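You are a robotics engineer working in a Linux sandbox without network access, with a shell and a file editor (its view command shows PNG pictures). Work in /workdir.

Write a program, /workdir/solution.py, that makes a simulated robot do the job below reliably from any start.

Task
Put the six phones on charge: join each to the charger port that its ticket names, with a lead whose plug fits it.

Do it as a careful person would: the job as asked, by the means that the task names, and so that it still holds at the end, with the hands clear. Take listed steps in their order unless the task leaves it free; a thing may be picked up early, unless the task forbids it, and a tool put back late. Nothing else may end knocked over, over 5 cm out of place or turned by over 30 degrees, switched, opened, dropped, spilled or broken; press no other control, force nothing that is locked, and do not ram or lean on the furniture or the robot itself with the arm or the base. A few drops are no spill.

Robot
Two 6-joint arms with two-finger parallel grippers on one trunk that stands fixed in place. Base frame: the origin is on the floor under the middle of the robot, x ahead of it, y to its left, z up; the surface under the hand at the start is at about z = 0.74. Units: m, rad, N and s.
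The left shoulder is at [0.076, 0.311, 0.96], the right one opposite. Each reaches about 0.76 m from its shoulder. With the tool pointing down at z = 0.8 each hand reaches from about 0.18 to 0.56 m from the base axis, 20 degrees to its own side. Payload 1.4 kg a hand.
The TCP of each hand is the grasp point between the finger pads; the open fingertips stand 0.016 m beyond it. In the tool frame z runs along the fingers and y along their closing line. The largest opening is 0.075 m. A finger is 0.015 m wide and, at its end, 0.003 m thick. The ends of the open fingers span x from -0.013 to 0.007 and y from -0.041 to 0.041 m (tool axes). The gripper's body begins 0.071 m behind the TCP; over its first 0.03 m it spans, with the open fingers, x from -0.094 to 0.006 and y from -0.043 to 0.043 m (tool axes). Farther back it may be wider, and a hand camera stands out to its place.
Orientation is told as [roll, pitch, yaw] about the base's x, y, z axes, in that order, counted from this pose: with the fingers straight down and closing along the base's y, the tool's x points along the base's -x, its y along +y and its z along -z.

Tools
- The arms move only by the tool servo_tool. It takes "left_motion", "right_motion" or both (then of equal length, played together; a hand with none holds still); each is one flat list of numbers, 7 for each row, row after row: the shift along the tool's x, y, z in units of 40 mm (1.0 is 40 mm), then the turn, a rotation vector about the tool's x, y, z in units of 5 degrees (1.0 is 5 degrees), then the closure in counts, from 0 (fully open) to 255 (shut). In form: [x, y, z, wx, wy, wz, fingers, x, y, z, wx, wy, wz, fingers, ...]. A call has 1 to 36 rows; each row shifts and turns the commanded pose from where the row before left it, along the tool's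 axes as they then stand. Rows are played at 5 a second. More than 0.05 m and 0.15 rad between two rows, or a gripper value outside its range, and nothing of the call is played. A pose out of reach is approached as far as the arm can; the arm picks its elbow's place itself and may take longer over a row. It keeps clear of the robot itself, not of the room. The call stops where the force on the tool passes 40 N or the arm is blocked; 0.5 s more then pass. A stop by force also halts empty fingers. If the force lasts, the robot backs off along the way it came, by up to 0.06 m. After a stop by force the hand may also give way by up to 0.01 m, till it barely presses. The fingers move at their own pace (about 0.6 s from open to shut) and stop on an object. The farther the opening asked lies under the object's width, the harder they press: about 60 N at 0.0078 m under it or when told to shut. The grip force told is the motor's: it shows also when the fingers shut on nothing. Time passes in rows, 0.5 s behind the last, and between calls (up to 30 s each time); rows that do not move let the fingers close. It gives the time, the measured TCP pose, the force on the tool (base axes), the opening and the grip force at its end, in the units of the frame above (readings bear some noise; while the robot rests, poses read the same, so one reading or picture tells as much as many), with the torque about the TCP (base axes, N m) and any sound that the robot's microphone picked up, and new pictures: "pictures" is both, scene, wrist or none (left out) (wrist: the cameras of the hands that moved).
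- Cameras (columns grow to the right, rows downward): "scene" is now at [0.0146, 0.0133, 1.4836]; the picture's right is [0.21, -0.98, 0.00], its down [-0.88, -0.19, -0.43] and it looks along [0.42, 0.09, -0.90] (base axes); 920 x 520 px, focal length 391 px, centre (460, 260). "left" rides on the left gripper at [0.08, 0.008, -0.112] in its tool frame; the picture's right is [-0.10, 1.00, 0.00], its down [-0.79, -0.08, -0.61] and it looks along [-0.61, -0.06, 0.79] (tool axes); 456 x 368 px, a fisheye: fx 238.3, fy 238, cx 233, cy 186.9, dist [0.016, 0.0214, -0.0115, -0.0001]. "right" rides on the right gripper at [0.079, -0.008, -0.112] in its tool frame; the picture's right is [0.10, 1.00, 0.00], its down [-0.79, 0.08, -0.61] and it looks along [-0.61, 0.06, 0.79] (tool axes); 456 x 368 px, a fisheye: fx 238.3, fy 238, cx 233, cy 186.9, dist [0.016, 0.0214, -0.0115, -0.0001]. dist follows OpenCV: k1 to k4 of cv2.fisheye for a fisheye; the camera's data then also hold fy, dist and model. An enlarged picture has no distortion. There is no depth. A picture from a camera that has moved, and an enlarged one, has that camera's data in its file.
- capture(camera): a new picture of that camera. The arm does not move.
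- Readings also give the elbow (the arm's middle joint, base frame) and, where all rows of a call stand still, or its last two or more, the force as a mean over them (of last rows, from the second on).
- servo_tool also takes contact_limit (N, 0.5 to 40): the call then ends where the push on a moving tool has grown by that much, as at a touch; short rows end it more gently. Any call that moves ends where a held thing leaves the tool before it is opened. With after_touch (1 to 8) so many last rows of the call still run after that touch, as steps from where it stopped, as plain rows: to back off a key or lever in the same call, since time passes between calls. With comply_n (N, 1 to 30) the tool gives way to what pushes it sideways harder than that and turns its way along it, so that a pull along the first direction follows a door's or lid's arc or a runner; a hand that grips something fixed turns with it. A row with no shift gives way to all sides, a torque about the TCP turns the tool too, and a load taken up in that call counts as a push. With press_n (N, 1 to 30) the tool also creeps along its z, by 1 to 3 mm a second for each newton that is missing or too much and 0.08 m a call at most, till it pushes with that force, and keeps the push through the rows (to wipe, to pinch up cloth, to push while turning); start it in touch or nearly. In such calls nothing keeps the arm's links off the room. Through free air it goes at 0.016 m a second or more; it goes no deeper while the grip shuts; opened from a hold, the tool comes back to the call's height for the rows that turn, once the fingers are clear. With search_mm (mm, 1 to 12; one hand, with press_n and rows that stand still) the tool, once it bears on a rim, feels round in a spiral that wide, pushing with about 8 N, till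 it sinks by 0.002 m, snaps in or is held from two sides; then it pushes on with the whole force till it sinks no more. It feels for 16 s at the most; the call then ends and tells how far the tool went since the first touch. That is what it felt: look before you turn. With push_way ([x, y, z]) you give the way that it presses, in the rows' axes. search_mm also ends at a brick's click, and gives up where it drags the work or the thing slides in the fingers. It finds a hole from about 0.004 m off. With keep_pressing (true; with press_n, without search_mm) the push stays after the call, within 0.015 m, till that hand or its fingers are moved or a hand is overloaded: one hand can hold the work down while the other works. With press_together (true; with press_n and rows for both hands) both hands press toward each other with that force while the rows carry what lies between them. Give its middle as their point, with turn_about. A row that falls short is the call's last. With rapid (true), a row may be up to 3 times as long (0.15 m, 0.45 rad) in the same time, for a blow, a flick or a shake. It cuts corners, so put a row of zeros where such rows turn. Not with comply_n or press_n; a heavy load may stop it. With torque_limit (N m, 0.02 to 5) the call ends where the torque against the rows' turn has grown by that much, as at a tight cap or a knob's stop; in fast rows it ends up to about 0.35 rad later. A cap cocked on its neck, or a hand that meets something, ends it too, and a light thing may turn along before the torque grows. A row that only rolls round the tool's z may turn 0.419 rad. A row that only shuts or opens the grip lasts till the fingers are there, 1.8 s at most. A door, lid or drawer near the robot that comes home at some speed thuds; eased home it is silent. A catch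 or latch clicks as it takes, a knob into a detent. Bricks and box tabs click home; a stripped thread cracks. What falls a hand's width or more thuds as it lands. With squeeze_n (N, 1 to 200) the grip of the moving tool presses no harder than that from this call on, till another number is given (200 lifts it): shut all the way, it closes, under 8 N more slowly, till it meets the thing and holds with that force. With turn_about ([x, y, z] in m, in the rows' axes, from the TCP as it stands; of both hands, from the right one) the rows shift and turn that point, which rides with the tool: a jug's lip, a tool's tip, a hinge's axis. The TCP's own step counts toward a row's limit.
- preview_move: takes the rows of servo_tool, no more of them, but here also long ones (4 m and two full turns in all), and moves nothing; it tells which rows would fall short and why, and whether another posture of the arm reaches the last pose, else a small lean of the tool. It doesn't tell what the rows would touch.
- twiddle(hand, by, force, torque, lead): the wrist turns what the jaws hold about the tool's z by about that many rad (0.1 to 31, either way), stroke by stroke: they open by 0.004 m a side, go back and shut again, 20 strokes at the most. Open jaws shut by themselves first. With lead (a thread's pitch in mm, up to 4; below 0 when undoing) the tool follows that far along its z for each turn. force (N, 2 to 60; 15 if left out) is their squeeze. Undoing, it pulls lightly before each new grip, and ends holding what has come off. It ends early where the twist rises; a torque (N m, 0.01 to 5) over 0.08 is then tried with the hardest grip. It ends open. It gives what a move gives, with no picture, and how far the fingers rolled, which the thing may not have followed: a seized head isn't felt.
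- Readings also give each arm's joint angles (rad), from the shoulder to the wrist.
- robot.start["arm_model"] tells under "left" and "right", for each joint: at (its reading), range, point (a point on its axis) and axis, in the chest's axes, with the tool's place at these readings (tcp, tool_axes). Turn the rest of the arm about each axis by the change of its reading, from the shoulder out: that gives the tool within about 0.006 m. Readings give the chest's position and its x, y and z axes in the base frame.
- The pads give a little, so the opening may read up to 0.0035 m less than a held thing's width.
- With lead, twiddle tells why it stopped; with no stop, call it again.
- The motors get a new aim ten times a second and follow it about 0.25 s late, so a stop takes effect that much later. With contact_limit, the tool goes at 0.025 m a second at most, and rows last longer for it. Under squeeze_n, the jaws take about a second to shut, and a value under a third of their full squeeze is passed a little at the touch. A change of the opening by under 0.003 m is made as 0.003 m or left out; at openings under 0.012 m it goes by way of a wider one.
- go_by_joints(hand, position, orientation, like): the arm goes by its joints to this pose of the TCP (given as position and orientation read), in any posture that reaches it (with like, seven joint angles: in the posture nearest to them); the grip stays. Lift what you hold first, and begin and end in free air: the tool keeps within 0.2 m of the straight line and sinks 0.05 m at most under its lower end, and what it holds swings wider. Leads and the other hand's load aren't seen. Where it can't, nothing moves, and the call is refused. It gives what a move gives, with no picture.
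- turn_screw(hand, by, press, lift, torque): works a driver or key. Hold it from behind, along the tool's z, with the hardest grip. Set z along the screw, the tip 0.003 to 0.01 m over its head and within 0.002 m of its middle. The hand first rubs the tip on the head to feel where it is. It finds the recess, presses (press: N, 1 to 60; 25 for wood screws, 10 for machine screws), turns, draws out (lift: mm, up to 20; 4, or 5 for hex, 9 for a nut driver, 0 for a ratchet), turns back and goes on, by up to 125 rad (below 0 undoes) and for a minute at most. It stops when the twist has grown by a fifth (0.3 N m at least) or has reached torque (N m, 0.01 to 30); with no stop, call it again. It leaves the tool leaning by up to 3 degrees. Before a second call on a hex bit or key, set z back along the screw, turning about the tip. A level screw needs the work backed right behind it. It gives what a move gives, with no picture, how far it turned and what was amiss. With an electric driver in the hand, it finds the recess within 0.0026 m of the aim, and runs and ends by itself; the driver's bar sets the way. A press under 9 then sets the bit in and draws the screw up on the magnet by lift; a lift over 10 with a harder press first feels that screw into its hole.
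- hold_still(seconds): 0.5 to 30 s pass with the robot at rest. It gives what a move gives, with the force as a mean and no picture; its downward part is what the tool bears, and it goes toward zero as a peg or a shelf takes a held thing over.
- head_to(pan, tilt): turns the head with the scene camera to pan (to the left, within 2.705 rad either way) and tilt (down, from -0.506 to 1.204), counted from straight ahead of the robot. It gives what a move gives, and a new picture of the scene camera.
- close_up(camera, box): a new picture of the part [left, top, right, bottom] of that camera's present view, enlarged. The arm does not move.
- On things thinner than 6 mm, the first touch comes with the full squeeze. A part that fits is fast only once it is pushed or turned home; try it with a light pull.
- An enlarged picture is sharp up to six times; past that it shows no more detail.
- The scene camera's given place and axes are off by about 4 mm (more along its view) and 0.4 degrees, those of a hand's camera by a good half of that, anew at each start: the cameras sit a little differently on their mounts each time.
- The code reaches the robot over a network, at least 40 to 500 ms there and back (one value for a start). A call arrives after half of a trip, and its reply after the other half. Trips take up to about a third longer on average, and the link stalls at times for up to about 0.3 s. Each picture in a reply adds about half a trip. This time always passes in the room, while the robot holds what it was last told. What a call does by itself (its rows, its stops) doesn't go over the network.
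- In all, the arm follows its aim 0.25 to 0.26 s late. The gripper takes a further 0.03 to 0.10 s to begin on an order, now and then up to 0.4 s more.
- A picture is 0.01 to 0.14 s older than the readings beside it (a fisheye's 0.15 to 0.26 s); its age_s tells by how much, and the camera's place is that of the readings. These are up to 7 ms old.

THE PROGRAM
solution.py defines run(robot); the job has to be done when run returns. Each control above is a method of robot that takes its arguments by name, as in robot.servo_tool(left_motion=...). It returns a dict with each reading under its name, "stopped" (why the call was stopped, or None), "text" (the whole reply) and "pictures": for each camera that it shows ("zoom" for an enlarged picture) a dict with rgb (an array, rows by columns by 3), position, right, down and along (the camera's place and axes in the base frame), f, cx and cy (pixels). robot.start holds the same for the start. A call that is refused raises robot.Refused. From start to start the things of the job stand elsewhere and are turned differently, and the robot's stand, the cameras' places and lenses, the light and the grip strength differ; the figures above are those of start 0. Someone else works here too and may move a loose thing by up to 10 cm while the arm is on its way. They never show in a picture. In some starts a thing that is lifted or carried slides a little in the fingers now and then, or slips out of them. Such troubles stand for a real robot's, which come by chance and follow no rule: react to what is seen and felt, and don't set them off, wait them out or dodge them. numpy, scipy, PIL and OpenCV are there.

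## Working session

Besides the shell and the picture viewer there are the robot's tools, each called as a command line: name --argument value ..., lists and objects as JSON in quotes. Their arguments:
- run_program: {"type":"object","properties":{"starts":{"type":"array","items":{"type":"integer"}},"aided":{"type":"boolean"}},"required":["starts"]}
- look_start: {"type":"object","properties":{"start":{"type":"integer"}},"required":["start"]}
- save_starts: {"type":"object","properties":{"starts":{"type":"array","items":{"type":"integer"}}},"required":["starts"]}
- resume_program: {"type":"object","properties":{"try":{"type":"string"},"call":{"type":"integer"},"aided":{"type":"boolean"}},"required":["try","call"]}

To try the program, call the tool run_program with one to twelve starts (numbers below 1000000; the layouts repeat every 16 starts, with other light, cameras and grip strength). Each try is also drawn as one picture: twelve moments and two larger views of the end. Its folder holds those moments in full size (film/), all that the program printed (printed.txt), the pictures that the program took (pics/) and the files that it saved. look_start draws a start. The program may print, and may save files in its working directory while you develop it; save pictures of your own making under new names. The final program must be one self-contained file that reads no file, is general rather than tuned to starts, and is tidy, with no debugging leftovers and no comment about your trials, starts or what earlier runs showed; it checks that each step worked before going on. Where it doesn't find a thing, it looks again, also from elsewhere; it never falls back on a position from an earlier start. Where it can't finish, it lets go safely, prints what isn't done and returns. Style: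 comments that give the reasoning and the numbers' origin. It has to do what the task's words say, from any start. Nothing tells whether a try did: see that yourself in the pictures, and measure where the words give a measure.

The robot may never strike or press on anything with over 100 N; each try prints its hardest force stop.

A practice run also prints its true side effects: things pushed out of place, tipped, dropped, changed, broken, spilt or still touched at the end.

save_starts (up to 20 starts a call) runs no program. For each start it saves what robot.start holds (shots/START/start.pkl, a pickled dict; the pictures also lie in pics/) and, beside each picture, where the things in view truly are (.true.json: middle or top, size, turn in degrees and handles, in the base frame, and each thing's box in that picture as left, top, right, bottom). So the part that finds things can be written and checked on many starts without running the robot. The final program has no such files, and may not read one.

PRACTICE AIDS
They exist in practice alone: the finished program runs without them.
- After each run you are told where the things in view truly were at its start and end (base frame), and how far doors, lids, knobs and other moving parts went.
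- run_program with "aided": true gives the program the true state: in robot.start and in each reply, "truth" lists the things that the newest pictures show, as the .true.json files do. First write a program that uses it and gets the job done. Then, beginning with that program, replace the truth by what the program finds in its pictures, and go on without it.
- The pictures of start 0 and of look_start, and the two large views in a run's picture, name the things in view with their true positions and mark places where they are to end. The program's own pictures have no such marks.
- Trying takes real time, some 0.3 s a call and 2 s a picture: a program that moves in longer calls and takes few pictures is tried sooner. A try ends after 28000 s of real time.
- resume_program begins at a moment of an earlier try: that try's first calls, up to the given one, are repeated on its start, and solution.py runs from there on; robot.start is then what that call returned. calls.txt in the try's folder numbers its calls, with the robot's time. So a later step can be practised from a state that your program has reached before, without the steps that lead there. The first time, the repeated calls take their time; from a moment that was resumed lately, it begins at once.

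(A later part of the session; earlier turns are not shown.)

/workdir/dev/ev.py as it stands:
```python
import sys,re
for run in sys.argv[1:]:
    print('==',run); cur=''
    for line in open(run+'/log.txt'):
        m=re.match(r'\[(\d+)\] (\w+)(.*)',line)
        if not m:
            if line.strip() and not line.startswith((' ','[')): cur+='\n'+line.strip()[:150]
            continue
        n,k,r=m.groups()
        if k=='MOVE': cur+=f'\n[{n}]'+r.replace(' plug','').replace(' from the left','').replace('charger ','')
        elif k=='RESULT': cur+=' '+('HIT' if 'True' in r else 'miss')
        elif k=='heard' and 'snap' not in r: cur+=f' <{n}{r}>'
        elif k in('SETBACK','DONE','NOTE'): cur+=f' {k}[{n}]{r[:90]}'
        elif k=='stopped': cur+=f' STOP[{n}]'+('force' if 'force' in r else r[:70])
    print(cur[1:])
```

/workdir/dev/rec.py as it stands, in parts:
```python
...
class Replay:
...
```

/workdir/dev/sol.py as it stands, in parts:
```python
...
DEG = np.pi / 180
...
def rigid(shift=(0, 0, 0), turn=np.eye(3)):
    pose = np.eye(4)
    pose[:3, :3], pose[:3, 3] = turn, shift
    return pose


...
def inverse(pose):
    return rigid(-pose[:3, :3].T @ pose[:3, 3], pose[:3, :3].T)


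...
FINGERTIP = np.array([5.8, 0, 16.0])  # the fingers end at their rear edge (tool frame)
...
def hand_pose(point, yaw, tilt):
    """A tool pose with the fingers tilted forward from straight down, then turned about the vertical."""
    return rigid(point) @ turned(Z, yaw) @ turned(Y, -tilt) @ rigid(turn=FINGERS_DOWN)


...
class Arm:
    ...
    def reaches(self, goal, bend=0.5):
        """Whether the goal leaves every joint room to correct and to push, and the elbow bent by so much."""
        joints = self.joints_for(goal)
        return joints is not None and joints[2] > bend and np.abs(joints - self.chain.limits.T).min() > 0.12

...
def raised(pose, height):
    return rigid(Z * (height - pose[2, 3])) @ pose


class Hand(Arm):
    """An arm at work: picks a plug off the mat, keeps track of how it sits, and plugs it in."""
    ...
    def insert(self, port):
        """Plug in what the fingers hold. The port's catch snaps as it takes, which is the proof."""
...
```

run_program --starts '[0,1,2,3]'

```text
start 0: the program ran to its end; ended at 678 s after 516 calls; force stops 0; side effects: none; picture: runs/027_start0/film.png
truly, at the start (base frame, m): white lead middle [0.346, -0.005, 0.742]; white wide plug middle [0.488, -0.022, 0.744], turned -105.0 degrees; white small plug middle [0.478, -0.062, 0.744], turned -105.0 degrees; black lead middle [0.37, 0.342, 0.742]; black wide plug middle [0.514, 0.342, 0.744], turned -98.0 degrees; black pin plug middle [0.511, 0.3, 0.744], turned -98.0 degrees; yellow lead middle [0.37, -0.192, 0.742]; yellow wide plug middle [0.514, -0.171, 0.744], turned -112.0 degrees; yellow small plug middle [0.499, -0.21, 0.744], turned -112.0 degrees; teal lead middle [0.333, 0.289, 0.743]; teal wide plug middle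 [0.468, 0.248, 0.744], turned -110.0 degrees; teal small plug middle [0.455, 0.208, 0.744], turned -117.0 degrees; pink lead middle [0.301, 0.136, 0.742]; pink wide plug middle [0.433, 0.081, 0.744], turned -121.0 degrees; pink small plug middle [0.412, 0.044, 0.744], turned -121.0 degrees; brown lead middle [0.275, -0.083, 0.742]
truly, at the end (base frame, m): white lead middle [0.409, -0.019, 0.75]; white wide plug middle [0.531, 0.105, 0.772], turned -90.0 degrees; white small plug middle [0.531, -0.146, 0.772], turned -90.0 degrees; black lead middle [0.442, 0.149, 0.756]; black wide plug middle [0.53, 0.003, 0.772], turned -91.0 degrees; black pin plug middle [0.535, 0.272, 0.772], turned -90.0 degrees; yellow lead middle [0.405, -0.148, 0.75]; yellow wide plug middle [0.53, -0.031, 0.772], turned -90.0 degrees; yellow small plug middle [0.531, -0.234, 0.772], turned -90.0 degrees; teal lead middle [0.436, 0.208, 0.755]; teal wide plug middle [0.531, 0.071, 0.772], turned -90.0 degrees; teal small plug middle [0.532, 0.36, 0.772], turned -90.0 degrees; pink lead middle [0.423, 0.059, 0.754]; pink wide plug middle [0.53, -0.065, 0.771], turned -90.0 degrees; pink small plug middle [0.531, 0.185, 0.772], turned -89.0 degrees; brown lead middle [0.431, -0.142, 0.752]
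T 532

start 1: the program ran to its end; ended at 1761 s after 1051 calls; force stops 0; side effects: none; picture: runs/027_start1/film.png
truly, at the start (base frame, m): white lead middle [0.309, 0.044, 0.742]; white wide plug middle [0.45, 0.021, 0.744], turned -108.0 degrees; white small plug middle [0.438, -0.019, 0.744], turned -108.0 degrees; black lead middle [0.308, 0.218, 0.742]; black wide plug middle [0.422, 0.305, 0.745], turned -64.0 degrees; black pin plug middle [0.446, 0.27, 0.744], turned -62.0 degrees; yellow lead middle [0.32, -0.236, 0.743]; yellow wide plug middle [0.461, -0.241, 0.744], turned -98.0 degrees; yellow small plug middle [0.458, -0.283, 0.744], turned -100.0 degrees; teal lead middle [0.297, 0.246, 0.743]; teal wide plug middle [0.438, 0.21, 0.745], turned -115.0 degrees; teal small plug middle [0.417, 0.169, 0.744], turned -111.0 degrees; pink lead middle [0.365, 0.107, 0.743]; pink wide plug middle [0.494, 0.176, 0.744], turned -94.0 degrees; pink small plug middle [0.492, 0.134, 0.744], turned -94.0 degrees; brown lead middle [0.295, -0.193, 0.742]
truly, at the end (base frame, m): white lead middle [0.407, -0.018, 0.751]; white wide plug middle [0.53, 0.105, 0.772], turned -90.0 degrees; white small plug middle [0.531, -0.146, 0.772], turned -90.0 degrees; black lead middle [0.31, 0.221, 0.75]; black wide plug middle [0.276, 0.156, 0.744], turned -155.0 degrees; black pin plug middle [0.311, 0.291, 0.744], turned 62.0 degrees; yellow lead middle [0.399, -0.132, 0.752]; yellow wide plug middle [0.531, -0.031, 0.772], turned -90.0 degrees; yellow small plug middle [0.531, -0.234, 0.772], turned -90.0 degrees; teal lead middle [0.417, 0.221, 0.757]; teal wide plug middle [0.53, 0.071, 0.772], turned 90.0 degrees; teal small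 plug middle [0.531, 0.359, 0.772], turned -89.0 degrees; pink lead middle [0.404, 0.065, 0.77]; pink wide plug middle [0.53, -0.065, 0.772], turned -90.0 degrees; pink small plug middle [0.28, 0.116, 0.749], turned 6.0 degrees; brown lead middle [0.43, -0.143, 0.755]
Not done: phone 2 from the left is not joined to charger port 4.
Not done: phone 3 from the left is not joined to charger port 6.
T 1428

start 2: the program ran to its end; ended at 699 s after 504 calls; force stops 0; side effects: none; picture: runs/027_start2/film.png
truly, at the start (base frame, m): white lead middle [0.325, 0.043, 0.743]; white wide plug middle [0.465, 0.013, 0.744], turned -112.0 degrees; white small plug middle [0.451, -0.027, 0.744], turned -111.0 degrees; black lead middle [0.337, 0.402, 0.742]; black wide plug middle [0.468, 0.344, 0.744], turned -122.0 degrees; black pin plug middle [0.449, 0.306, 0.744], turned -122.0 degrees; yellow lead middle [0.273, -0.22, 0.742]; yellow wide plug middle [0.413, -0.247, 0.744], turned -110.0 degrees; yellow small plug middle [0.4, -0.287, 0.744], turned -110.0 degrees; teal lead middle [0.313, 0.187, 0.742]; teal wide plug middle [0.45, 0.231, 0.744], turned -81.0 degrees; teal small plug middle [0.457, 0.189, 0.744], turned -81.0 degrees; pink lead middle [0.311, 0.113, 0.743]; pink wide plug middle [0.456, 0.128, 0.744], turned -91.0 degrees; pink small plug middle [0.45, 0.088, 0.744], turned -92.0 degrees; brown lead middle [0.337, -0.193, 0.742]
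truly, at the end (base frame, m): white lead middle [0.406, -0.017, 0.75]; white wide plug middle [0.531, 0.105, 0.772], turned -90.0 degrees; white small plug middle [0.531, -0.145, 0.772], turned -90.0 degrees; black lead middle [0.415, 0.145, 0.76]; black wide plug middle [0.53, 0.003, 0.772], turned -90.0 degrees; black pin plug middle [0.535, 0.271, 0.772], turned 89.0 degrees; yellow lead middle [0.399, -0.129, 0.753]; yellow wide plug middle [0.531, -0.031, 0.772], turned -90.0 degrees; yellow small plug middle [0.531, -0.233, 0.772], turned -90.0 degrees; teal lead middle [0.435, 0.212, 0.756]; teal wide plug middle [0.531, 0.071, 0.772], turned -90.0 degrees; teal small plug middle [0.532, 0.36, 0.772], turned -90.0 degrees; pink lead middle [0.423, 0.06, 0.752]; pink wide plug middle [0.53, -0.065, 0.772], turned -91.0 degrees; pink small plug middle [0.531, 0.186, 0.772], turned -90.0 degrees; brown lead middle [0.432, -0.138, 0.754]
T 520

start 3: the program crashed; ended at 437 s after 328 calls; force stops 0; side effects: none; picture: runs/027_start3/film.png
truly, at the start (base frame, m): white lead middle [0.354, 0.02, 0.744]; white wide plug middle [0.498, -0.008, 0.744], turned -109.0 degrees; white small plug middle [0.477, -0.046, 0.744], turned -106.0 degrees; black lead middle [0.358, 0.369, 0.742]; black wide plug middle [0.498, 0.394, 0.744], turned -88.0 degrees; black pin plug middle [0.504, 0.352, 0.744], turned -88.0 degrees; yellow lead middle [0.301, -0.305, 0.742]; yellow wide plug middle [0.407, -0.209, 0.744], turned -56.0 degrees; yellow small plug middle [0.431, -0.244, 0.744], turned -56.0 degrees; teal lead middle [0.331, 0.234, 0.742]; teal wide plug middle [0.469, 0.198, 0.744], turned -113.0 degrees; teal small plug middle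 [0.453, 0.159, 0.744], turned -113.0 degrees; pink lead middle [0.296, 0.034, 0.743]; pink wide plug middle [0.428, 0.087, 0.744], turned -77.0 degrees; pink small plug middle [0.44, 0.049, 0.744], turned -76.0 degrees; brown lead middle [0.261, -0.032, 0.742]
truly, at the end (base frame, m): white lead middle [0.407, -0.02, 0.751]; white wide plug middle [0.531, 0.105, 0.772], turned -90.0 degrees; white small plug middle [0.531, -0.146, 0.772], turned -90.0 degrees; black lead middle [0.485, 0.129, 0.777]; black wide plug middle [0.53, 0.003, 0.772], turned -91.0 degrees; black pin plug middle [0.534, 0.271, 0.772], turned -90.0 degrees; yellow lead middle [0.301, -0.305, 0.742]; yellow wide plug middle [0.407, -0.209, 0.744], turned -56.0 degrees; yellow small plug middle [0.431, -0.244, 0.744], turned -56.0 degrees; teal lead middle [0.432, 0.216, 0.753]; teal wide plug middle [0.531, 0.071, 0.772], turned -90.0 degrees; teal small plug middle [0.531, 0.36, 0.771], turned -90.0 degrees; pink lead middle [0.362, -0.027, 0.751]; pink wide plug middle [0.531, -0.065, 0.772], turned -90.0 degrees; pink small plug middle [0.443, 0.074, 0.744], turned -65.0 degrees; brown lead middle [0.26, -0.035, 0.743]
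Traceback (most recent call last):
  File "solution.py", line 7, in run
    sol.run(robot)
    ~~~~~~~^^^^^^^
  File "/workdir/dev/sol.py", line 1550, in run
    job.work()
    ~~~~~~~~^^
  File "/workdir/dev/sol.py", line 1539, in work
    plugs = {port: plug for port, plug in self.loose_plugs().items() if self.tries[port] < TRIES}
                                          ~~~~~~~~~~~~~~~~^^
  File "/workdir/dev/sol.py", line 1399, in loose_plugs
    seen = [plug for plug in self.table.sightings(colour, port.kind)
                             ~~~~~~~~~~~~~~~~~~~~^^^^^^^^^^^^^^^^^^^
  File "/workdir/dev/sol.py", line 980, in sightings
    lying = rigid(self.at_height(self.PLAN[row, column], shape.height / 2)) @ turned(Z, yaw)
                                 ~~~~~~~~~^^^^^^^^^^^^^
IndexError: index 403 is out of bounds for axis 0 with size 400
```

```bash
cd /workdir && python3 dev/ev.py runs/027_start1 | cut -c1-260
```

```text
== runs/027_start1
[43] teal small [-127.  150.] -20 phone 1 ['left'] q1.50 land -3 slide 9 room 7 HIT
[82] teal wide [-107.  191.] -22 port 2 ['left'] q1.50 land 0 slide 0 room 7 HIT
[119] pink wide [-51. 156.] -3 port 6 ['left'] q1.50 land 0 slide 0 room 7 HIT
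[160] pink small [-17. 111.] 19 phone 3 ['left'] q1.49 land 0 slide 0 room -15 NOTE[160] tow left [-47. 100.] NOTE[167] tow grip 0.0 STOP[175]: None pop NOTE[179] lost charger port 6 pink wide plug
[179] white wide [-95.   2.] -13 port 1 ['left'] q1.48 land 0 slide 0 room 7 HIT
[215] white small [-106.  -39.] -15 phone 4 ['right'] q1.49 land 0 slide 0 room 7 HIT
[251] pink wide [-99.  86.] -88 port 6 ['left'] q1.46 land 0 slide 17 room 7 SETBACK[266] the pink wide plug is on its side or has slipped
[276] pink small [-186.  419.] 95 phone 3 ['left'] q0.65 land 0 slide 0 room 7 SETBACK[282] the pink small plug is not where it was seen
[288] pink wide [-135.  -32.] -26 port 6 ['left', 'right'] q1.31 land 0 slide 0 room 7 SETBACK[302] the pink wide plug is on its side or has slipped
[312] pink small [-119.  -75.] 6 phone 3 ['left'] q1.28 land 0 slide 0 room 7 SETBACK[326] the pink small plug is on its side or has slipped
[336] yellow wide [ -84. -260.] -8 port 5 ['right'] q1.50 land 0 slide 0 room 7 HIT
[372] yellow small [ -85. -301.] -10 phone 5 ['right'] q1.48 land 0 slide 0 room 7 HIT
[409] brown pin [-105. -185.] 18 phone 6 ['right'] q1.49 land 0 slide 0 room 7 HIT
[447] brown wide [-122. -152.] 19 port 3 ['right'] q1.48 land 0 slide 10 room 7 HIT
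[484] black wide [-108.  260.] 60 port 4 ['left'] q1.03 land 0 slide 35 room -2 NOTE[484] tow left [-202.  167.] NOTE[491] tow grip 1.7
[503] black pin [-117.  241.] -167 phone 2 [] q0.92 land 3 slide 22 room 3 NOTE[503] tow left [-81. 246.] NOTE[510] tow grip 7.3
[522] black wide [-103.  271.] -5 port 4 ['left'] q1.40 land 9 slide 0 room 7 HIT
[560] black pin [-192.  204.] 46 phone 2 ['left'] q1.24 land -21 slide 43 room 3 SETBACK[572] the fingers closed on something else than the black pin plug
[579] black pin [-126.   80.] 107 phone 2 [] q1.03 land -12 slide 28 room 3 NOTE[579] tow left [-113.   47.] NOTE[586] tow grip 0.5 <588 pop> NOTE[598] lost charger port 4 black wide plug
[598] black wide [-124.  107.] -110 port 4 ['left'] q0.89 land -42 slide 65 room 7 SETBACK[602] the black wide plug is not where it was seen
[608] black wide [-220.  234.] 90 port 4 [] q0.96 land -21 slide 19 room 7 NOTE[608] tow left [-215.  201.] NOTE[615] tow grip 0.0
[627] black pin [-144.  135.] 112 phone 2 [] q0.94 land 0 slide 37 room -2 NOTE[627] tow left [-131.  105.] NOTE[634] tow grip 2.0 <637 pop> STOP[642]: None thud NOTE[646] lost charger port 2 teal wide plug
[646] teal wide [-76. 197.] -92 port 2 ['left'] q1.33 land 0 slide 0 room 7 HIT
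[682] black wide [-84. 277.] 3 port 4 ['left'] q1.45 land 0 slide 0 room 7 NOTE[682] tow left [-154.  278.] NOTE[689] tow grip 1.1
[701] pink wide [-139.  179.] 61 port 6 ['left', 'right'] q1.29 land 12 slide 15 room 3 HIT
[741] pink small [-243.  267.] 107 phone 3 [] q1.41 land 15 slide 0 room 5 NOTE[741] tow left [-227.  226.] NOTE[748] tow grip 0.0
[760] pink small [-245.  186.] 140 phone 3 [] q1.44 land -9 slide 7 room 7 NOTE[760] tow left [-220.  165.] NOTE[767] tow grip 2.2
[779] pink small [-251.  201.] 138 phone 3 [] q1.32 land 0 slide 13 room 7 NOTE[779] tow left [-227.  180.] NOTE[786] tow grip 1.7
[798] black wide [-128.  157.] -172 port 4 [] q1.22 land 15 slide 13 room 3 NOTE[798] tow left [-124.  195.] NOTE[805] tow grip 0.0
[817] black pin [-290.  218.] -93 phone 2 ['left'] q1.04 land 0 slide 12 room 7 NOTE[817] tow left [-288.  250.] NOTE[824] tow grip 7.1000000000000005
[836] black pin [-145.  237.] 3 phone 2 ['left'] q1.10 land -27 slide 33 room 7 SETBACK[845] the black pin plug is not where it was seen
[851] pink small [-240.  211.] 147 phone 3 [] q1.49 land 0 slide 0 room 7 NOTE[851] tow left [-213.  194.] NOTE[858] tow grip 0.8
[870] pink small [-233.  132.] -164 phone 3 [] q1.50 land 0 slide 0 room 7 NOTE[870] tow left [-202.  140.] NOTE[877] tow grip 1.3
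[889] pink small [-132.  138.] -168 phone 3 [] q1.38 land 0 slide 12 room 7 NOTE[889] tow left [-100.  144.] NOTE[896] tow grip 0.0
[908] black wide [-99. 156.] 166 port 4 [] q0.86 land -21 slide 49 room 1 NOTE[908] tow left [-77. 195.] NOTE[915] tow grip 0.0
[927] black pin [-217.  253.] -48 phone 2 ['left'] q1.11 land 0 slide 13 room 7 SETBACK[931] the black pin plug is not where it was seen
[937] black wide [-110.  162.] -151 port 4 [] q1.16 land -42 slide 66 room 5 NOTE[937] tow left [-73. 188.] NOTE[944] tow grip 0.0
[956] black pin [-135.  198.] -25 phone 2 ['left'] q0.88 land 3 slide 14 room 7 NOTE[956] tow left [-189.  227.] NOTE[963] tow grip 0.0
[975] black wide [-223.  100.] 116 port 4 ['right'] q0.87 land -39 slide 52 room 7 SETBACK[984] the black wide plug is not where it was seen
[990] black pin [-139.  189.] 137 phone 2 [] q0.94 land 0 slide 22 room 7 NOTE[990] tow left [-118.  167.] NOTE[997] tow grip 0.7
[1009] pink small [-239.   82.] -112 phone 3 ['left'] q0.92 land 6 slide 0 room 7 SETBACK[1013] the pink small plug is not where it was seen
[1019] black wide [-225.  111.] 119 port 4 ['right'] q1.09 land -33 slide 41 room 7 SETBACK[1028] the black wide plug is not where it was seen
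[1034] black pin [-202.  259.] -27 phone 2 ['left'] q1.06 land 0 slide 14 room 7 SETBACK[1044] the fingers closed on something else than the black pin plug DONE[1051] 9
```

```bash
cd /workdir && python3 dev/ev.py runs/027_start0 runs/027_start2 runs/027_start3 | cut -c1-200; cat dev/plans.py; cat dev/ev.py
```

```text
== runs/027_start0
[43] brown wide [-127. -110.] -12 port 3 ['left', 'right'] q1.48 land 0 slide 0 room 7 HIT
[81] brown pin [-133. -150.] -28 phone 6 ['right'] q1.48 land 0 slide 0 room 7 HIT
[114] white wide [-24. -53.] 0 port 1 ['left'] q1.50 land 0 slide 0 room 7 HIT
[150] yellow wide [ -31. -188.] -22 port 5 ['right'] q1.50 land 0 slide 0 room 7 HIT
[191] yellow small [ -44. -228.] -22 phone 5 ['right'] q1.50 land 0 slide 0 room 7 HIT
[230] white small [-19. -99.] -2 phone 4 ['right'] q1.48 land 0 slide 0 room 7 HIT
[269] pink small [-132.   26.] -31 phone 3 ['left'] q1.45 land 9 slide 0 room 7 HIT
[310] pink wide [-102.   60.] -67 port 6 ['left'] q1.35 land -15 slide 36 room 7 HIT
[352] teal wide [-78. 229.] -19 port 2 ['left'] q1.47 land 0 slide 0 room 7 HIT
[389] black wide [-32. 322.] -8 port 4 ['left'] q1.32 land 0 slide 0 room 7 HIT
[428] black pin [-46. 258.] 55 phone 2 ['left'] q1.49 land 0 slide 0 room 7 miss HIT
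[477] teal small [-64. 181.] 44 phone 1 ['left'] q1.50 land 18 slide 0 room 7 HIT DONE[516] 12
== runs/027_start2
[43] white wide [-80.  -6.] -21 port 1 ['left'] q1.48 land 0 slide 0 room 7 miss HIT
[87] white small [-91. -46.] -28 phone 4 ['right'] q1.47 land 0 slide 0 room 7 HIT
[125] pink wide [-89. 108.] -1 port 6 ['left', 'right'] q1.50 land -3 slide 0 room 7 HIT
[166] pink small [-83.  61.] 47 phone 3 ['left'] q1.44 land -39 slide 13 room 7 HIT
[209] black wide [-77. 325.] -32 port 4 ['left'] q1.33 land 0 slide 0 room 7 HIT
[246] black pin [-73. 255.] 42 phone 2 ['left'] q1.47 land 0 slide 0 room 7 HIT
[284] teal small [-86. 168.] 14 phone 1 ['left'] q1.50 land -9 slide 0 room 7 HIT
[324] teal wide [-84. 224.] -38 port 2 ['left'] q1.33 land 15 slide 0 room 7 HIT
[362] brown pin [ -67. -236.] 33 phone 6 ['right'] q1.50 land 0 slide 0 room 7 HIT
[393] brown wide [ -86. -204.] 55 port 3 ['right'] q1.49 land 0 slide 0 room 7 HIT
[429] yellow wide [-132. -265.] -19 port 5 ['right'] q1.49 land 0 slide 0 room 7 HIT
[467] yellow small [-142. -303.] -42 phone 5 ['right'] q1.49 land 0 slide 0 room 7 HIT DONE[504] 12
== runs/027_start3
[43] white wide [-47. -27.] -19 port 1 ['left'] q1.47 land 0 slide 0 room 7 HIT
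[76] white small [-56. -68.] -13 phone 4 ['right'] q1.47 land 0 slide 0 room 7 HIT
[115] black pin [-44. 330.] 2 phone 2 ['left'] q1.47 land 0 slide 0 room 7 HIT
[146] black wide [-47. 372.] 2 port 4 ['left'] q1.46 land 0 slide 0 room 7 HIT
[185] teal small [-90. 140.] -21 phone 1 ['left'] q1.50 land 0 slide 0 room 7 miss HIT
[246] teal wide [-74. 181.] -36 port 2 ['left'] q1.41 land -15 slide 0 room 7 HIT NOTE[285] lost charger port 1 white wide plug
[285] pink wide [-117.   66.] 14 port 6 ['left', 'right'] q1.50 land -42 slide 19 room 7 HIT
import sys,glob,cv2,numpy as np
# usage: plans.py cols run:n,n,n run:n ...   (plan pictures, cropped)
ims=[]
for a in sys.argv[2:]:
    run,ns=a.split(':'); d=glob.glob(f'/workdir/runs/{run.replace("s","_start")}')[0]
    fs=sorted(glob.glob(d+'/ov/*_plan.jpg')); num=[int(f.split('/')[-1][:4]) for f in fs]
    for n in map(int,ns.split(',')):
        k=max(i for i,m in enumerate(num) if m<=n); im=cv2.imread(fs[k])[20:340,30:-30].copy()
        cv2.putText(im,f'{run} {num[k]}',(5,310),0,.5,(0,255,255),1); ims.append(im)
c=int(sys.argv[1]); ims+=[ims[0]*0]*(-len(ims)%c)
cv2.imwrite('/workdir/v/a.png',np.vstack([np.hstack(ims[k:k+c]) for k in range(0,len(ims),c)]))
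import sys,re
for run in sys.argv[1:]:
    print('==',run); cur=''
    for line in open(run+'/log.txt'):
        m=re.match(r'\[(\d+)\] (\w+)(.*)',line)
        if not m:
            if line.strip() and not line.startswith((' ','[')): cur+='\n'+line.strip()[:150]
            continue
        n,k,r=m.groups()
        if k=='MOVE': cur+=f'\n[{n}]'+r.replace(' plug','').replace(' from the left','').replace('charger ','')
        elif k=='RESULT': cur+=' '+('HIT' if 'True' in r else 'miss')
        elif k=='heard' and 'snap' not in r: cur+=f' <{n}{r}>'
        elif k in('SETBACK','DONE','NOTE'): cur+=f' {k}[{n}]{r[:90]}'
        elif k=='stopped': cur+=f' STOP[{n}]'+('force' if 'force' in r else r[:70])
    print(cur[1:])
```

```bash
cd /workdir && python3 dev/plans.py 2 027s1:43,119,160,179,251,276,288,312 && cp v/a.png v/b.png && python3 dev/plans.py 2 027s1:336,484,503,522,560,579,598,608
```

```text
(no output)
```

View /workdir/v/b.png

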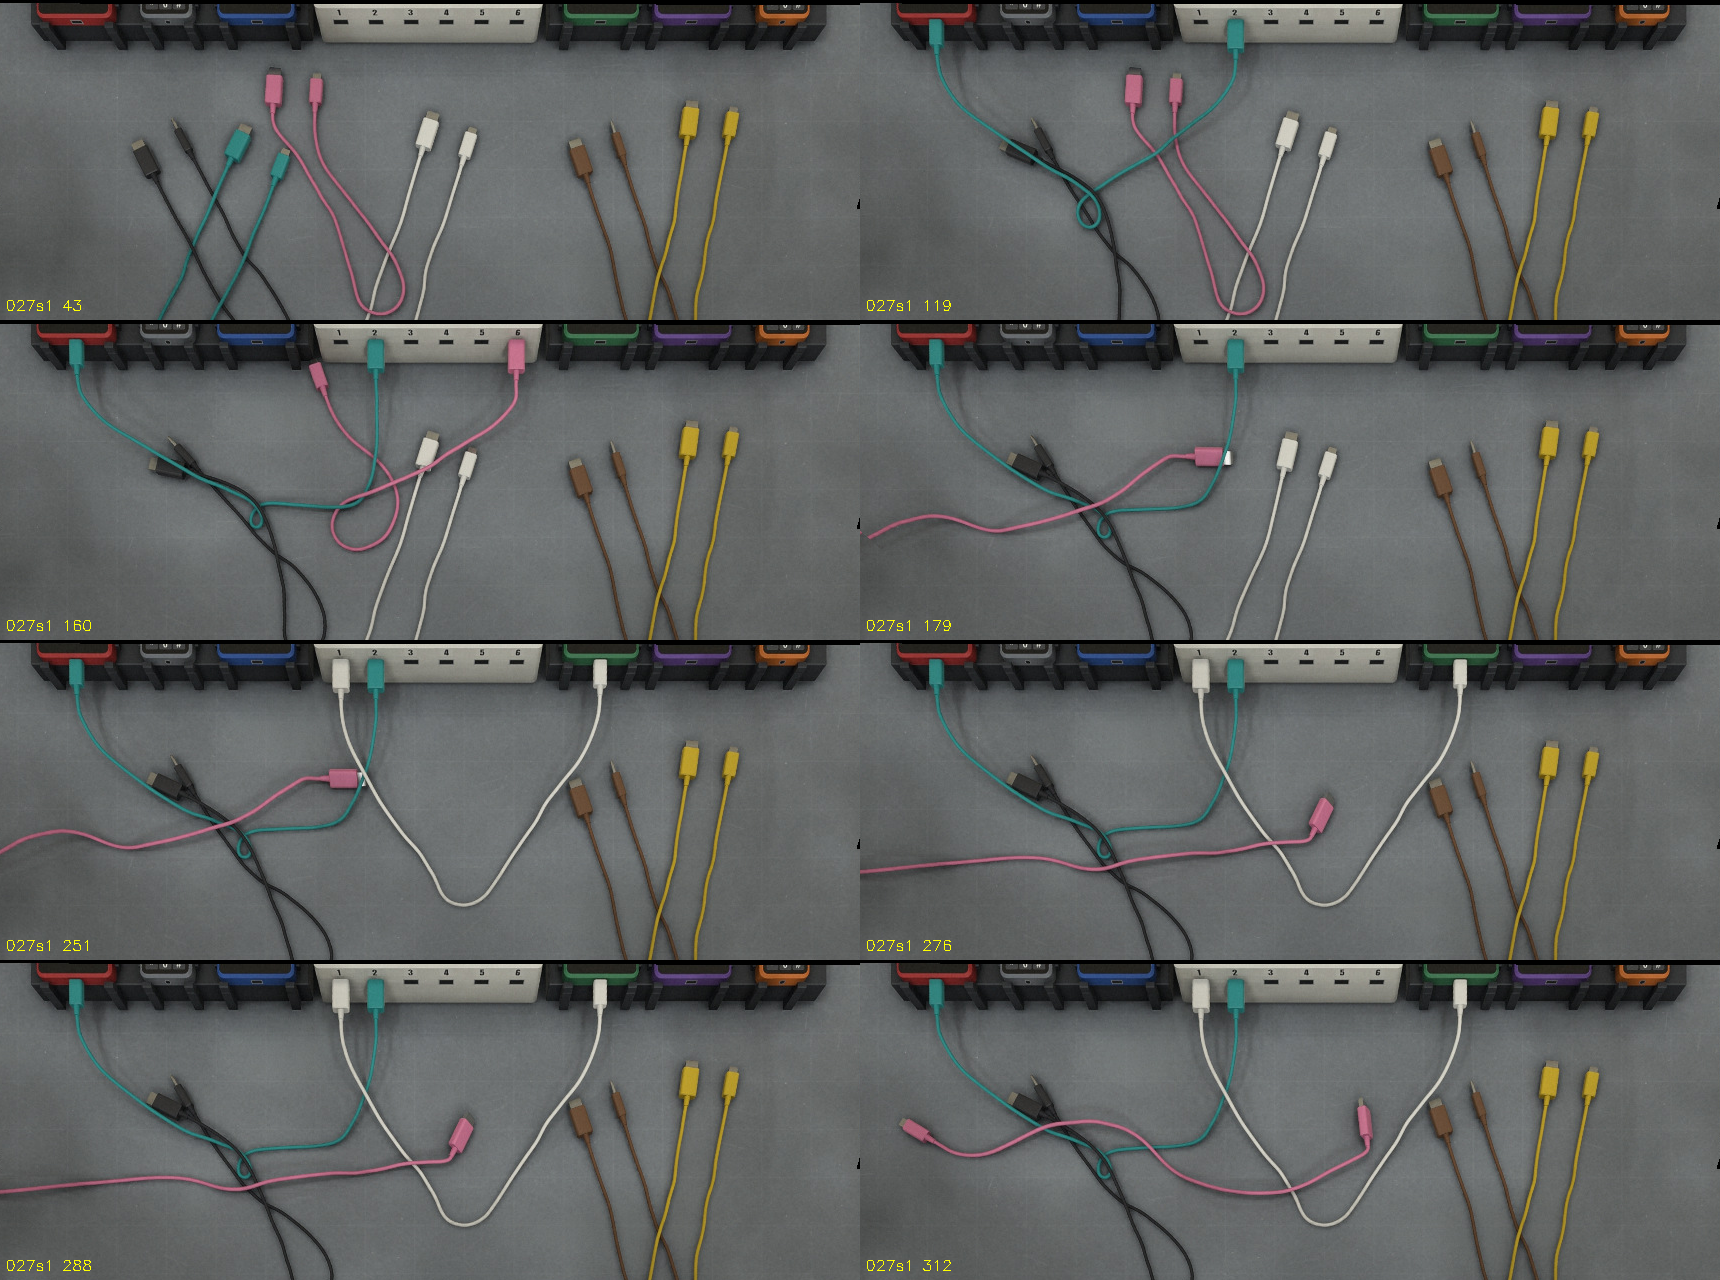

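View /workdir/v/a.png

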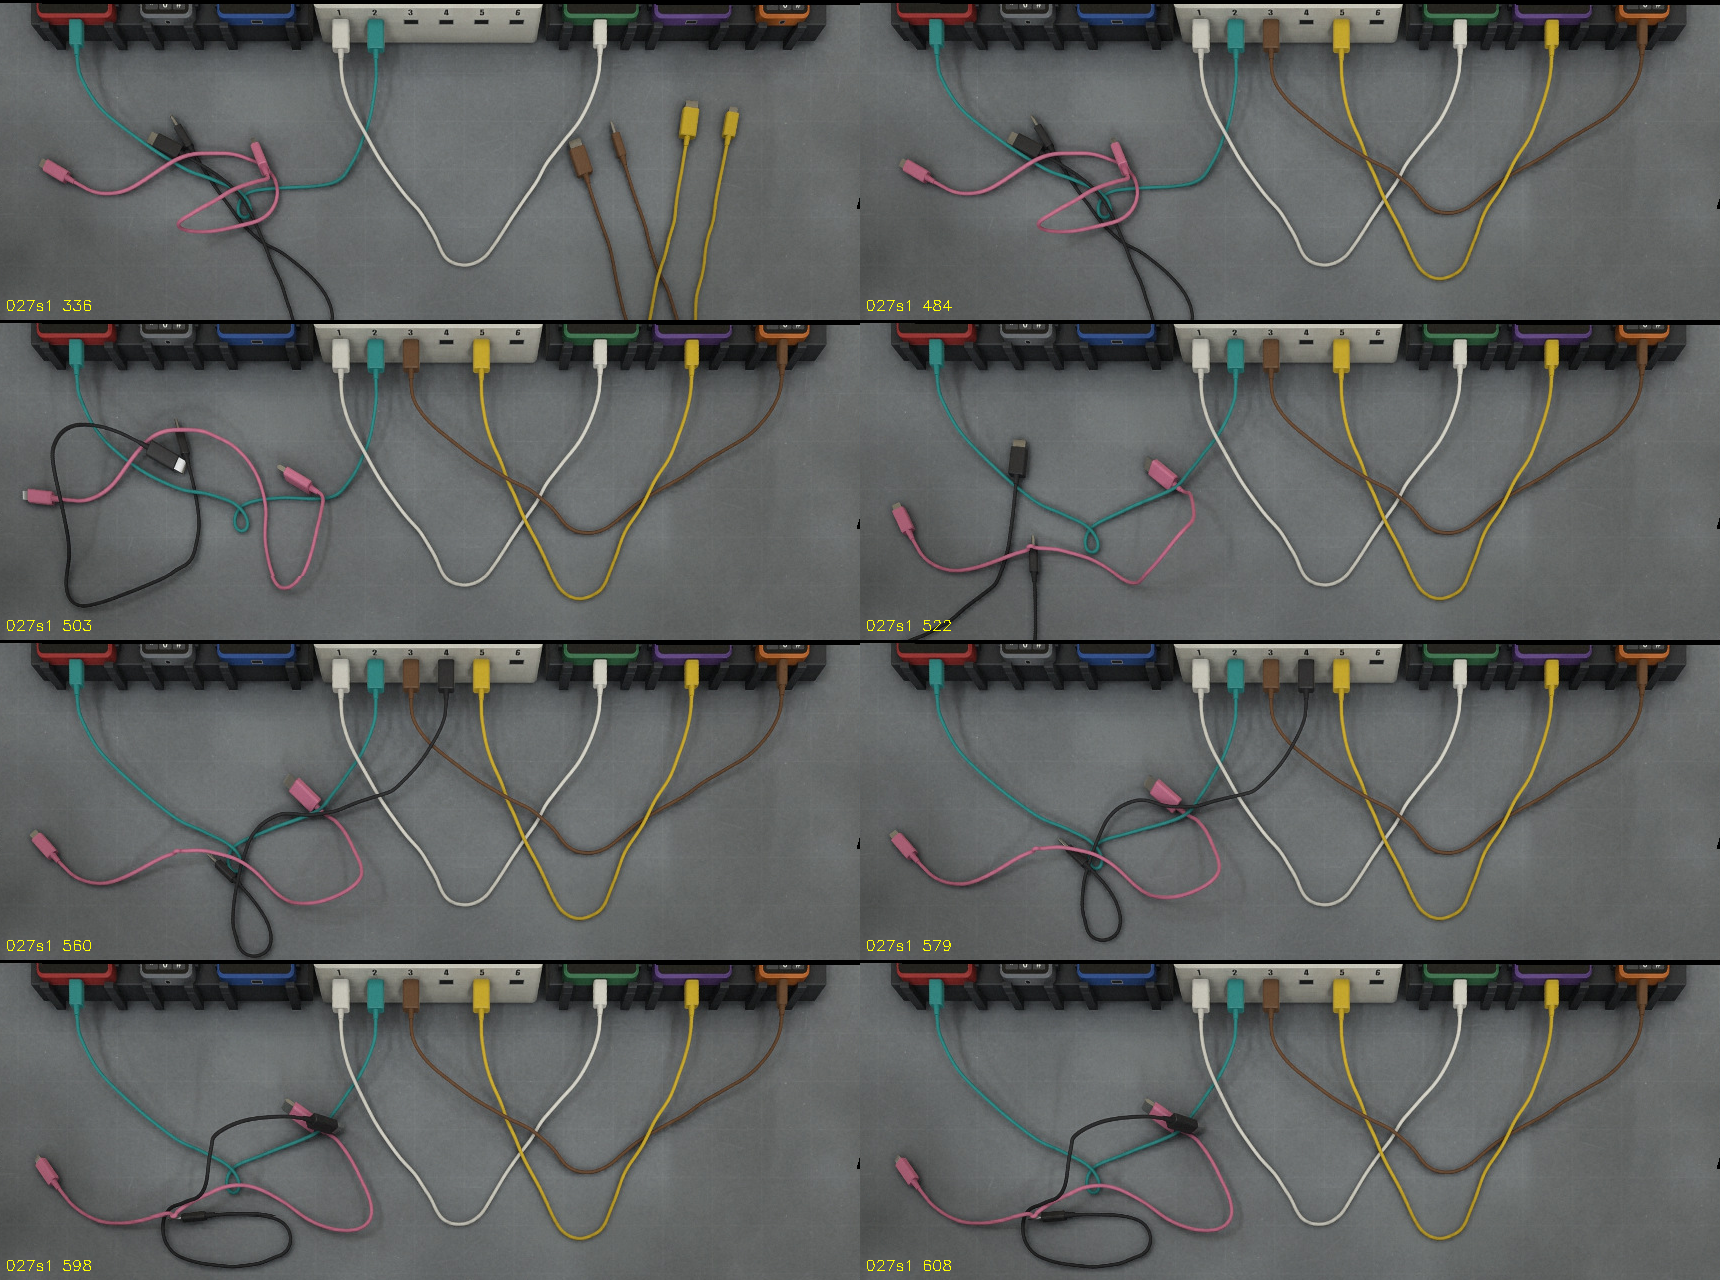

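```bash
cd /workdir && awk -F'[][]' '$2>=160 && $2<=179' runs/027_start1/log.txt | cut -c1-200; sed -n 160,180p runs/027_start1/calls.txt | cut -c1-150; awk -F'[][]' '$2>=251 && $2<=326' runs/027_start1/log.txt | grep -E 'grip|see|down|in hand|SETB' | cut -c1-200; grep -E '^\[285\]' runs/027_start3/log.txt | cut -c1-160; cat dev/rec.py | head -70; python3 dev/plans.py 2 027s3:246,285
```

```text
[160] at charger port 2 teal wide plug 1.00 x 0.2 a 0.3
[160] hangs 24
[160] at charger port 6 pink wide plug 1.00 x -0.1 a -0.3
[160] hangs 26
[160] at phone 1 from the left teal small plug 1.00 x 0.8 a 0.8
[160] hangs 34
[160] ontop {'black wide plug': {'teal'}, 'white wide plug': {'pink'}, 'pink small plug': {'teal'}, 'brown pin plug': {'yellow'}}
[160] MOVE pink small plug [-17. 111.] 19 phone 3 from the left ['left'] q1.49 land 0 slide 0 room -15
[160] NOTE tow left [-47. 100.]
[163] locate left at [-51.  99.  52.] n 206 share 1.00 d [0.52 1.28 0.11] [-0.02  0.    0.13] sig [1.1  1.18 1.12]
[166] down [ 1.67  1.14  1.14 -0.08  0.37  0.08] z -1.8410818729683598
[167] NOTE tow grip 0.0
[175] stopped: None pop
[179] at charger port 2 teal wide plug 1.00 x 0.2 a -0.0
[179] hangs 23
[179] at charger port 6 pink wide plug 0.00 x 0.0 a 0.0
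[179] hangs 0
[179] NOTE lost charger port 6 pink wide plug
[179] at phone 1 from the left teal small plug 1.00 x 0.7 a 0.7
[179] hangs 33
[179] ontop {'black wide plug': {'pink'}, 'black pin plug': {'teal'}, 'brown pin plug': {'yellow'}}
[179] MOVE white wide plug [-95.   2.] -13 charger port 1 ['left'] q1.48 land 0 slide 0 room 7
160 253.4 s close_up
161 258.2 s go_by_joints
162 263.8 s servo_tool
163 264.0 s close_up
164 266.5 s servo_tool
165 268.4 s servo_tool
166 269.9 s servo_tool
167 271.4 s servo_tool
168 273.8 s servo_tool
169 275.9 s servo_tool
170 279.5 s servo_tool
171 280.5 s servo_tool
172 281.9 s servo_tool
173 284.1 s servo_tool
174 285.3 s servo_tool
175 287.0 s go_by_joints
176 287.2 s close_up
177 287.7 s close_up
178 288.2 s close_up
179 288.7 s close_up
180 293.3 s go_by_joints
[255] see pink wide plug share 0.57 [ 3.76 -0.93 -0.86 -1.42 -3.33 -2.62]
[257] see pink wide plug share 0.47 [ 0.71 -0.82 -0.84 -2.32 -3.11 -0.59]
[260] down [ 3.08 -1.27 -0.05  0.34  0.46 -0.42] z -1.5175018572012355
[261] grip 12.5
[262] in hand share 0.18 [ 0.35 -0.02  0.09  0.07 -0.03  0.11] [0.18]
[266] SETBACK the pink wide plug is on its side or has slipped
[280] see pink small plug share 0.35 [ 0.83  3.79  0.22 -0.57  0.42 -1.44]
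[282] see pink small plug share 0.34 [-0.47  1.23 -0.52  0.49 -0.45  2.37]
[282] SETBACK the pink small plug is not where it was seen
[292] see pink wide plug share 0.56 [ 2.17 -0.29 -0.93  0.89 -3.8  -0.1 ]
[294] see pink wide plug share 0.56 [ 1.26 -0.99 -0.26  0.87 -0.03  0.07]
[297] down [ 1.24  1.07  0.64 -0.28  0.01  0.02] z -1.1761887483079434
[298] grip 12.4
[299] in hand share 0.18 [ 0.71  0.   -0.03 -0.21  1.16 -0.28] [0.18]
[302] SETBACK the pink wide plug is on its side or has slipped
[316] see pink small plug share 0.43 [1.45 0.88 1.34 2.27 1.53 1.56]
[318] see pink small plug share 0.39 [-0.23  0.34  0.57  1.85  1.02 -0.44]
[321] down [ 1.04  0.29  1.06 -0.05  0.3   0.07] z -1.4482186814443025
[322] grip 8.200000000000001
[323] in hand share 0.38 [ 3.32  0.    0.7   0.27  1.91 -0.03] [0.38]
[326] SETBACK the pink small plug is on its side or has slipped
[285] at charger port 1 white wide plug 0.93 x 0.1 a 0.0
[285] hangs 0
[285] NOTE lost charger port 1 white wide plug
[285] at charger port 2 teal wide plug 0.92 x 0.4 a -0.2
[285] hangs 24
[285] at charger port 4 black wide plug 0.92 x 0.2 a -0.7
[285] hangs 14
[285] at phone 1 from the left teal small plug 1.00 x -0.1 a 1.1
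[285] hangs 30
[285] at phone 2 from the left black pin plug 0.31 x 1.0 a 1.6
[285] hangs 30
[285] at phone 4 from the left white small plug 1.00 x -0.1 a -0.4
[285] hangs 28
[285] ontop {'pink small plug': {'white'}, 'brown wide plug': {'pink'}}
[285] MOVE pink wide plug [-117.   66.] 14 charger port 6 ['left', 'right'] q1.50 land -42 slide 19 room 7
"""Recorder / replayer of robot calls (development only)."""
import pickle, cv2, numpy as np
def pack(r):
    r=dict(r); ps={}
    for k,p in (r.get('pictures') or {}).items():
        p=dict(p); p['rgb']=cv2.imencode('.png',np.ascontiguousarray(p['rgb']),[cv2.IMWRITE_PNG_COMPRESSION,1])[1].tobytes(); ps[k]=p
    r['pictures']=ps; return r
def unpack(r):
    r=dict(r); ps={}
    for k,p in r['pictures'].items():
        p=dict(p); p['rgb']=cv2.imdecode(np.frombuffer(p['rgb'],np.uint8),1); ps[k]=p
    r['pictures']=ps; return r
class Rec:
    def __init__(s,robot):
        s.robot=robot; s.start=robot.start; s.Refused=robot.Refused; s.f=open('rec.pkl','wb'); s.n=0; s.last=robot.start
        pickle.dump(('start',{},pack(robot.start)),s.f)
    def __getattr__(s,name):
        def call(**kw):
            r=getattr(s.robot,name)(**kw); s.n+=1; s.last=r
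            pickle.dump((name,kw,pack(r)),s.f); s.f.flush(); return r
        return call
def load(run):
    out=[]
    with open(run+'/rec.pkl','rb') as f:
        while True:
            try: out.append(pickle.load(f))
            except EOFError: return out
class Replay:
    class Refused(Exception): pass
    def __init__(s,run): s.log=load(run); s.start=unpack(s.log[0][2]); s.n=0; s.last=s.start
    def __getattr__(s,name):
        def call(**kw):
            s.n+=1
            if s.n>=len(s.log): raise SystemExit('end of record')
            if s.log[s.n][0]!=name: raise SystemExit(f'diverged at {s.n}: {name} vs {s.log[s.n][0]}')
            s.last=unpack(s.log[s.n][2]); return s.last
        return call
```

View /workdir/v/a.png

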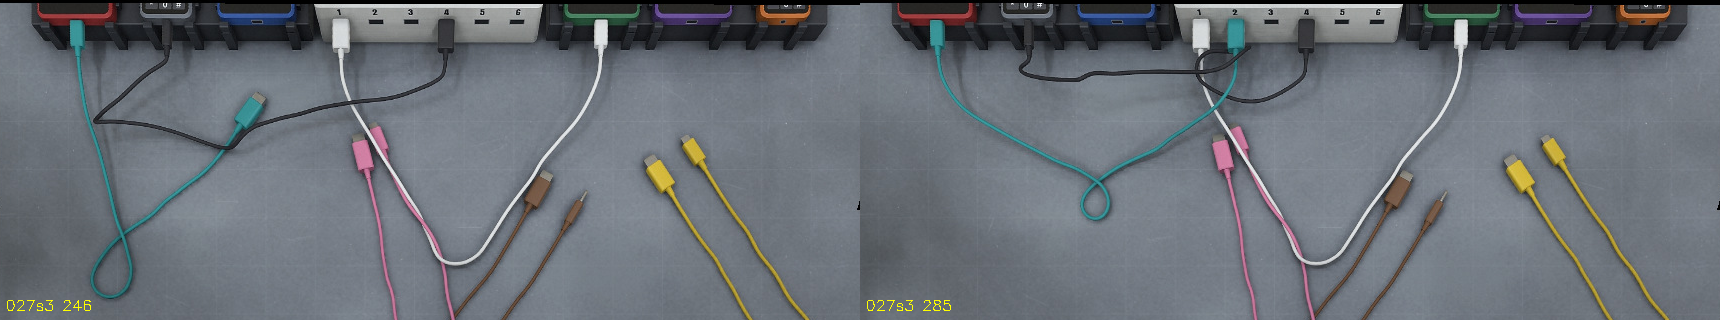

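```bash
cd /workdir && cat > dev/t21.py <<'E'
import sys; sys.path.insert(0,'dev')
import sol,rec; from sol import *
np.set_printoptions(precision=2,suppress=True,linewidth=200)
R=rec.Replay('runs/027_start3')
h=Hand(R,'left'); h.foot=inverse(rigid((540,20,740)))
print(h.chain.limits.T)
for tilt in (30,15,0):
  print('tilt',tilt)
  for x in (-60,-130,-240):
    s=''
    for y in (-100,0,100,200,300,400):
        ok=[a for a in range(-180,180,10) if all(h.reaches(raised(hand_pose((x,y,0),a*DEG,tilt*DEG)@rigid(-FINGERTIP),z)) for z in (15,70))]
        s+=' y%d:%s'%(y,(ok[0],ok[-1],len(ok)) if ok else None)
    print(x,s)
E
python3 dev/t21.py
```

```text
[[-2.58 -1.54  0.03 -1.54  0.03 -2.06]
 [ 3.02  2.06  3.05  1.54  3.11  2.06]]
tilt 30
-60  y-100:(-100, 10, 12) y0:(-120, 60, 19) y100:(-120, 70, 20) y200:(-110, 90, 21) y300:(-90, 100, 20) y400:(-80, 110, 20)
-130  y-100:(-130, 40, 18) y0:(-140, 60, 21) y100:(-120, 70, 20) y200:(-110, 80, 20) y300:(-90, 100, 20) y400:(-80, 120, 21)
-240  y-100:(-160, 40, 21) y0:(-150, 50, 21) y100:(-130, 60, 20) y200:(-110, 70, 19) y300:(-90, 100, 20) y400:(-70, 120, 20)
tilt 15
-60  y-100:None y0:(-140, 70, 22) y100:(-130, 80, 22) y200:(-120, 90, 22) y300:(-100, 110, 22) y400:(-90, 120, 22)
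-130  y-100:(-140, 50, 20) y0:(-140, 70, 22) y100:(-130, 80, 22) y200:(-120, 90, 22) y300:(-100, 110, 22) y400:(-90, 120, 22)
-240  y-100:(-160, 50, 22) y0:(-150, 60, 22) y100:(-140, 70, 22) y200:(-120, 90, 22) y300:(-100, 110, 22) y400:(-80, 130, 22)
tilt 0
-60  y-100:None y0:(-150, 80, 10) y100:(-140, 90, 24) y200:(-120, 100, 23) y300:(-110, 120, 24) y400:(-100, 130, 24)
-130  y-100:(-160, 60, 6) y0:(-150, 70, 23) y100:(-140, 90, 24) y200:(-130, 100, 24) y300:(-110, 120, 24) y400:(-90, 130, 23)
-240  y-100:(-170, 50, 23) y0:(-160, 60, 23) y100:(-150, 80, 24) y200:(-140, 100, 25) y300:(-110, 120, 24) y400:(-90, 140, 24)
```

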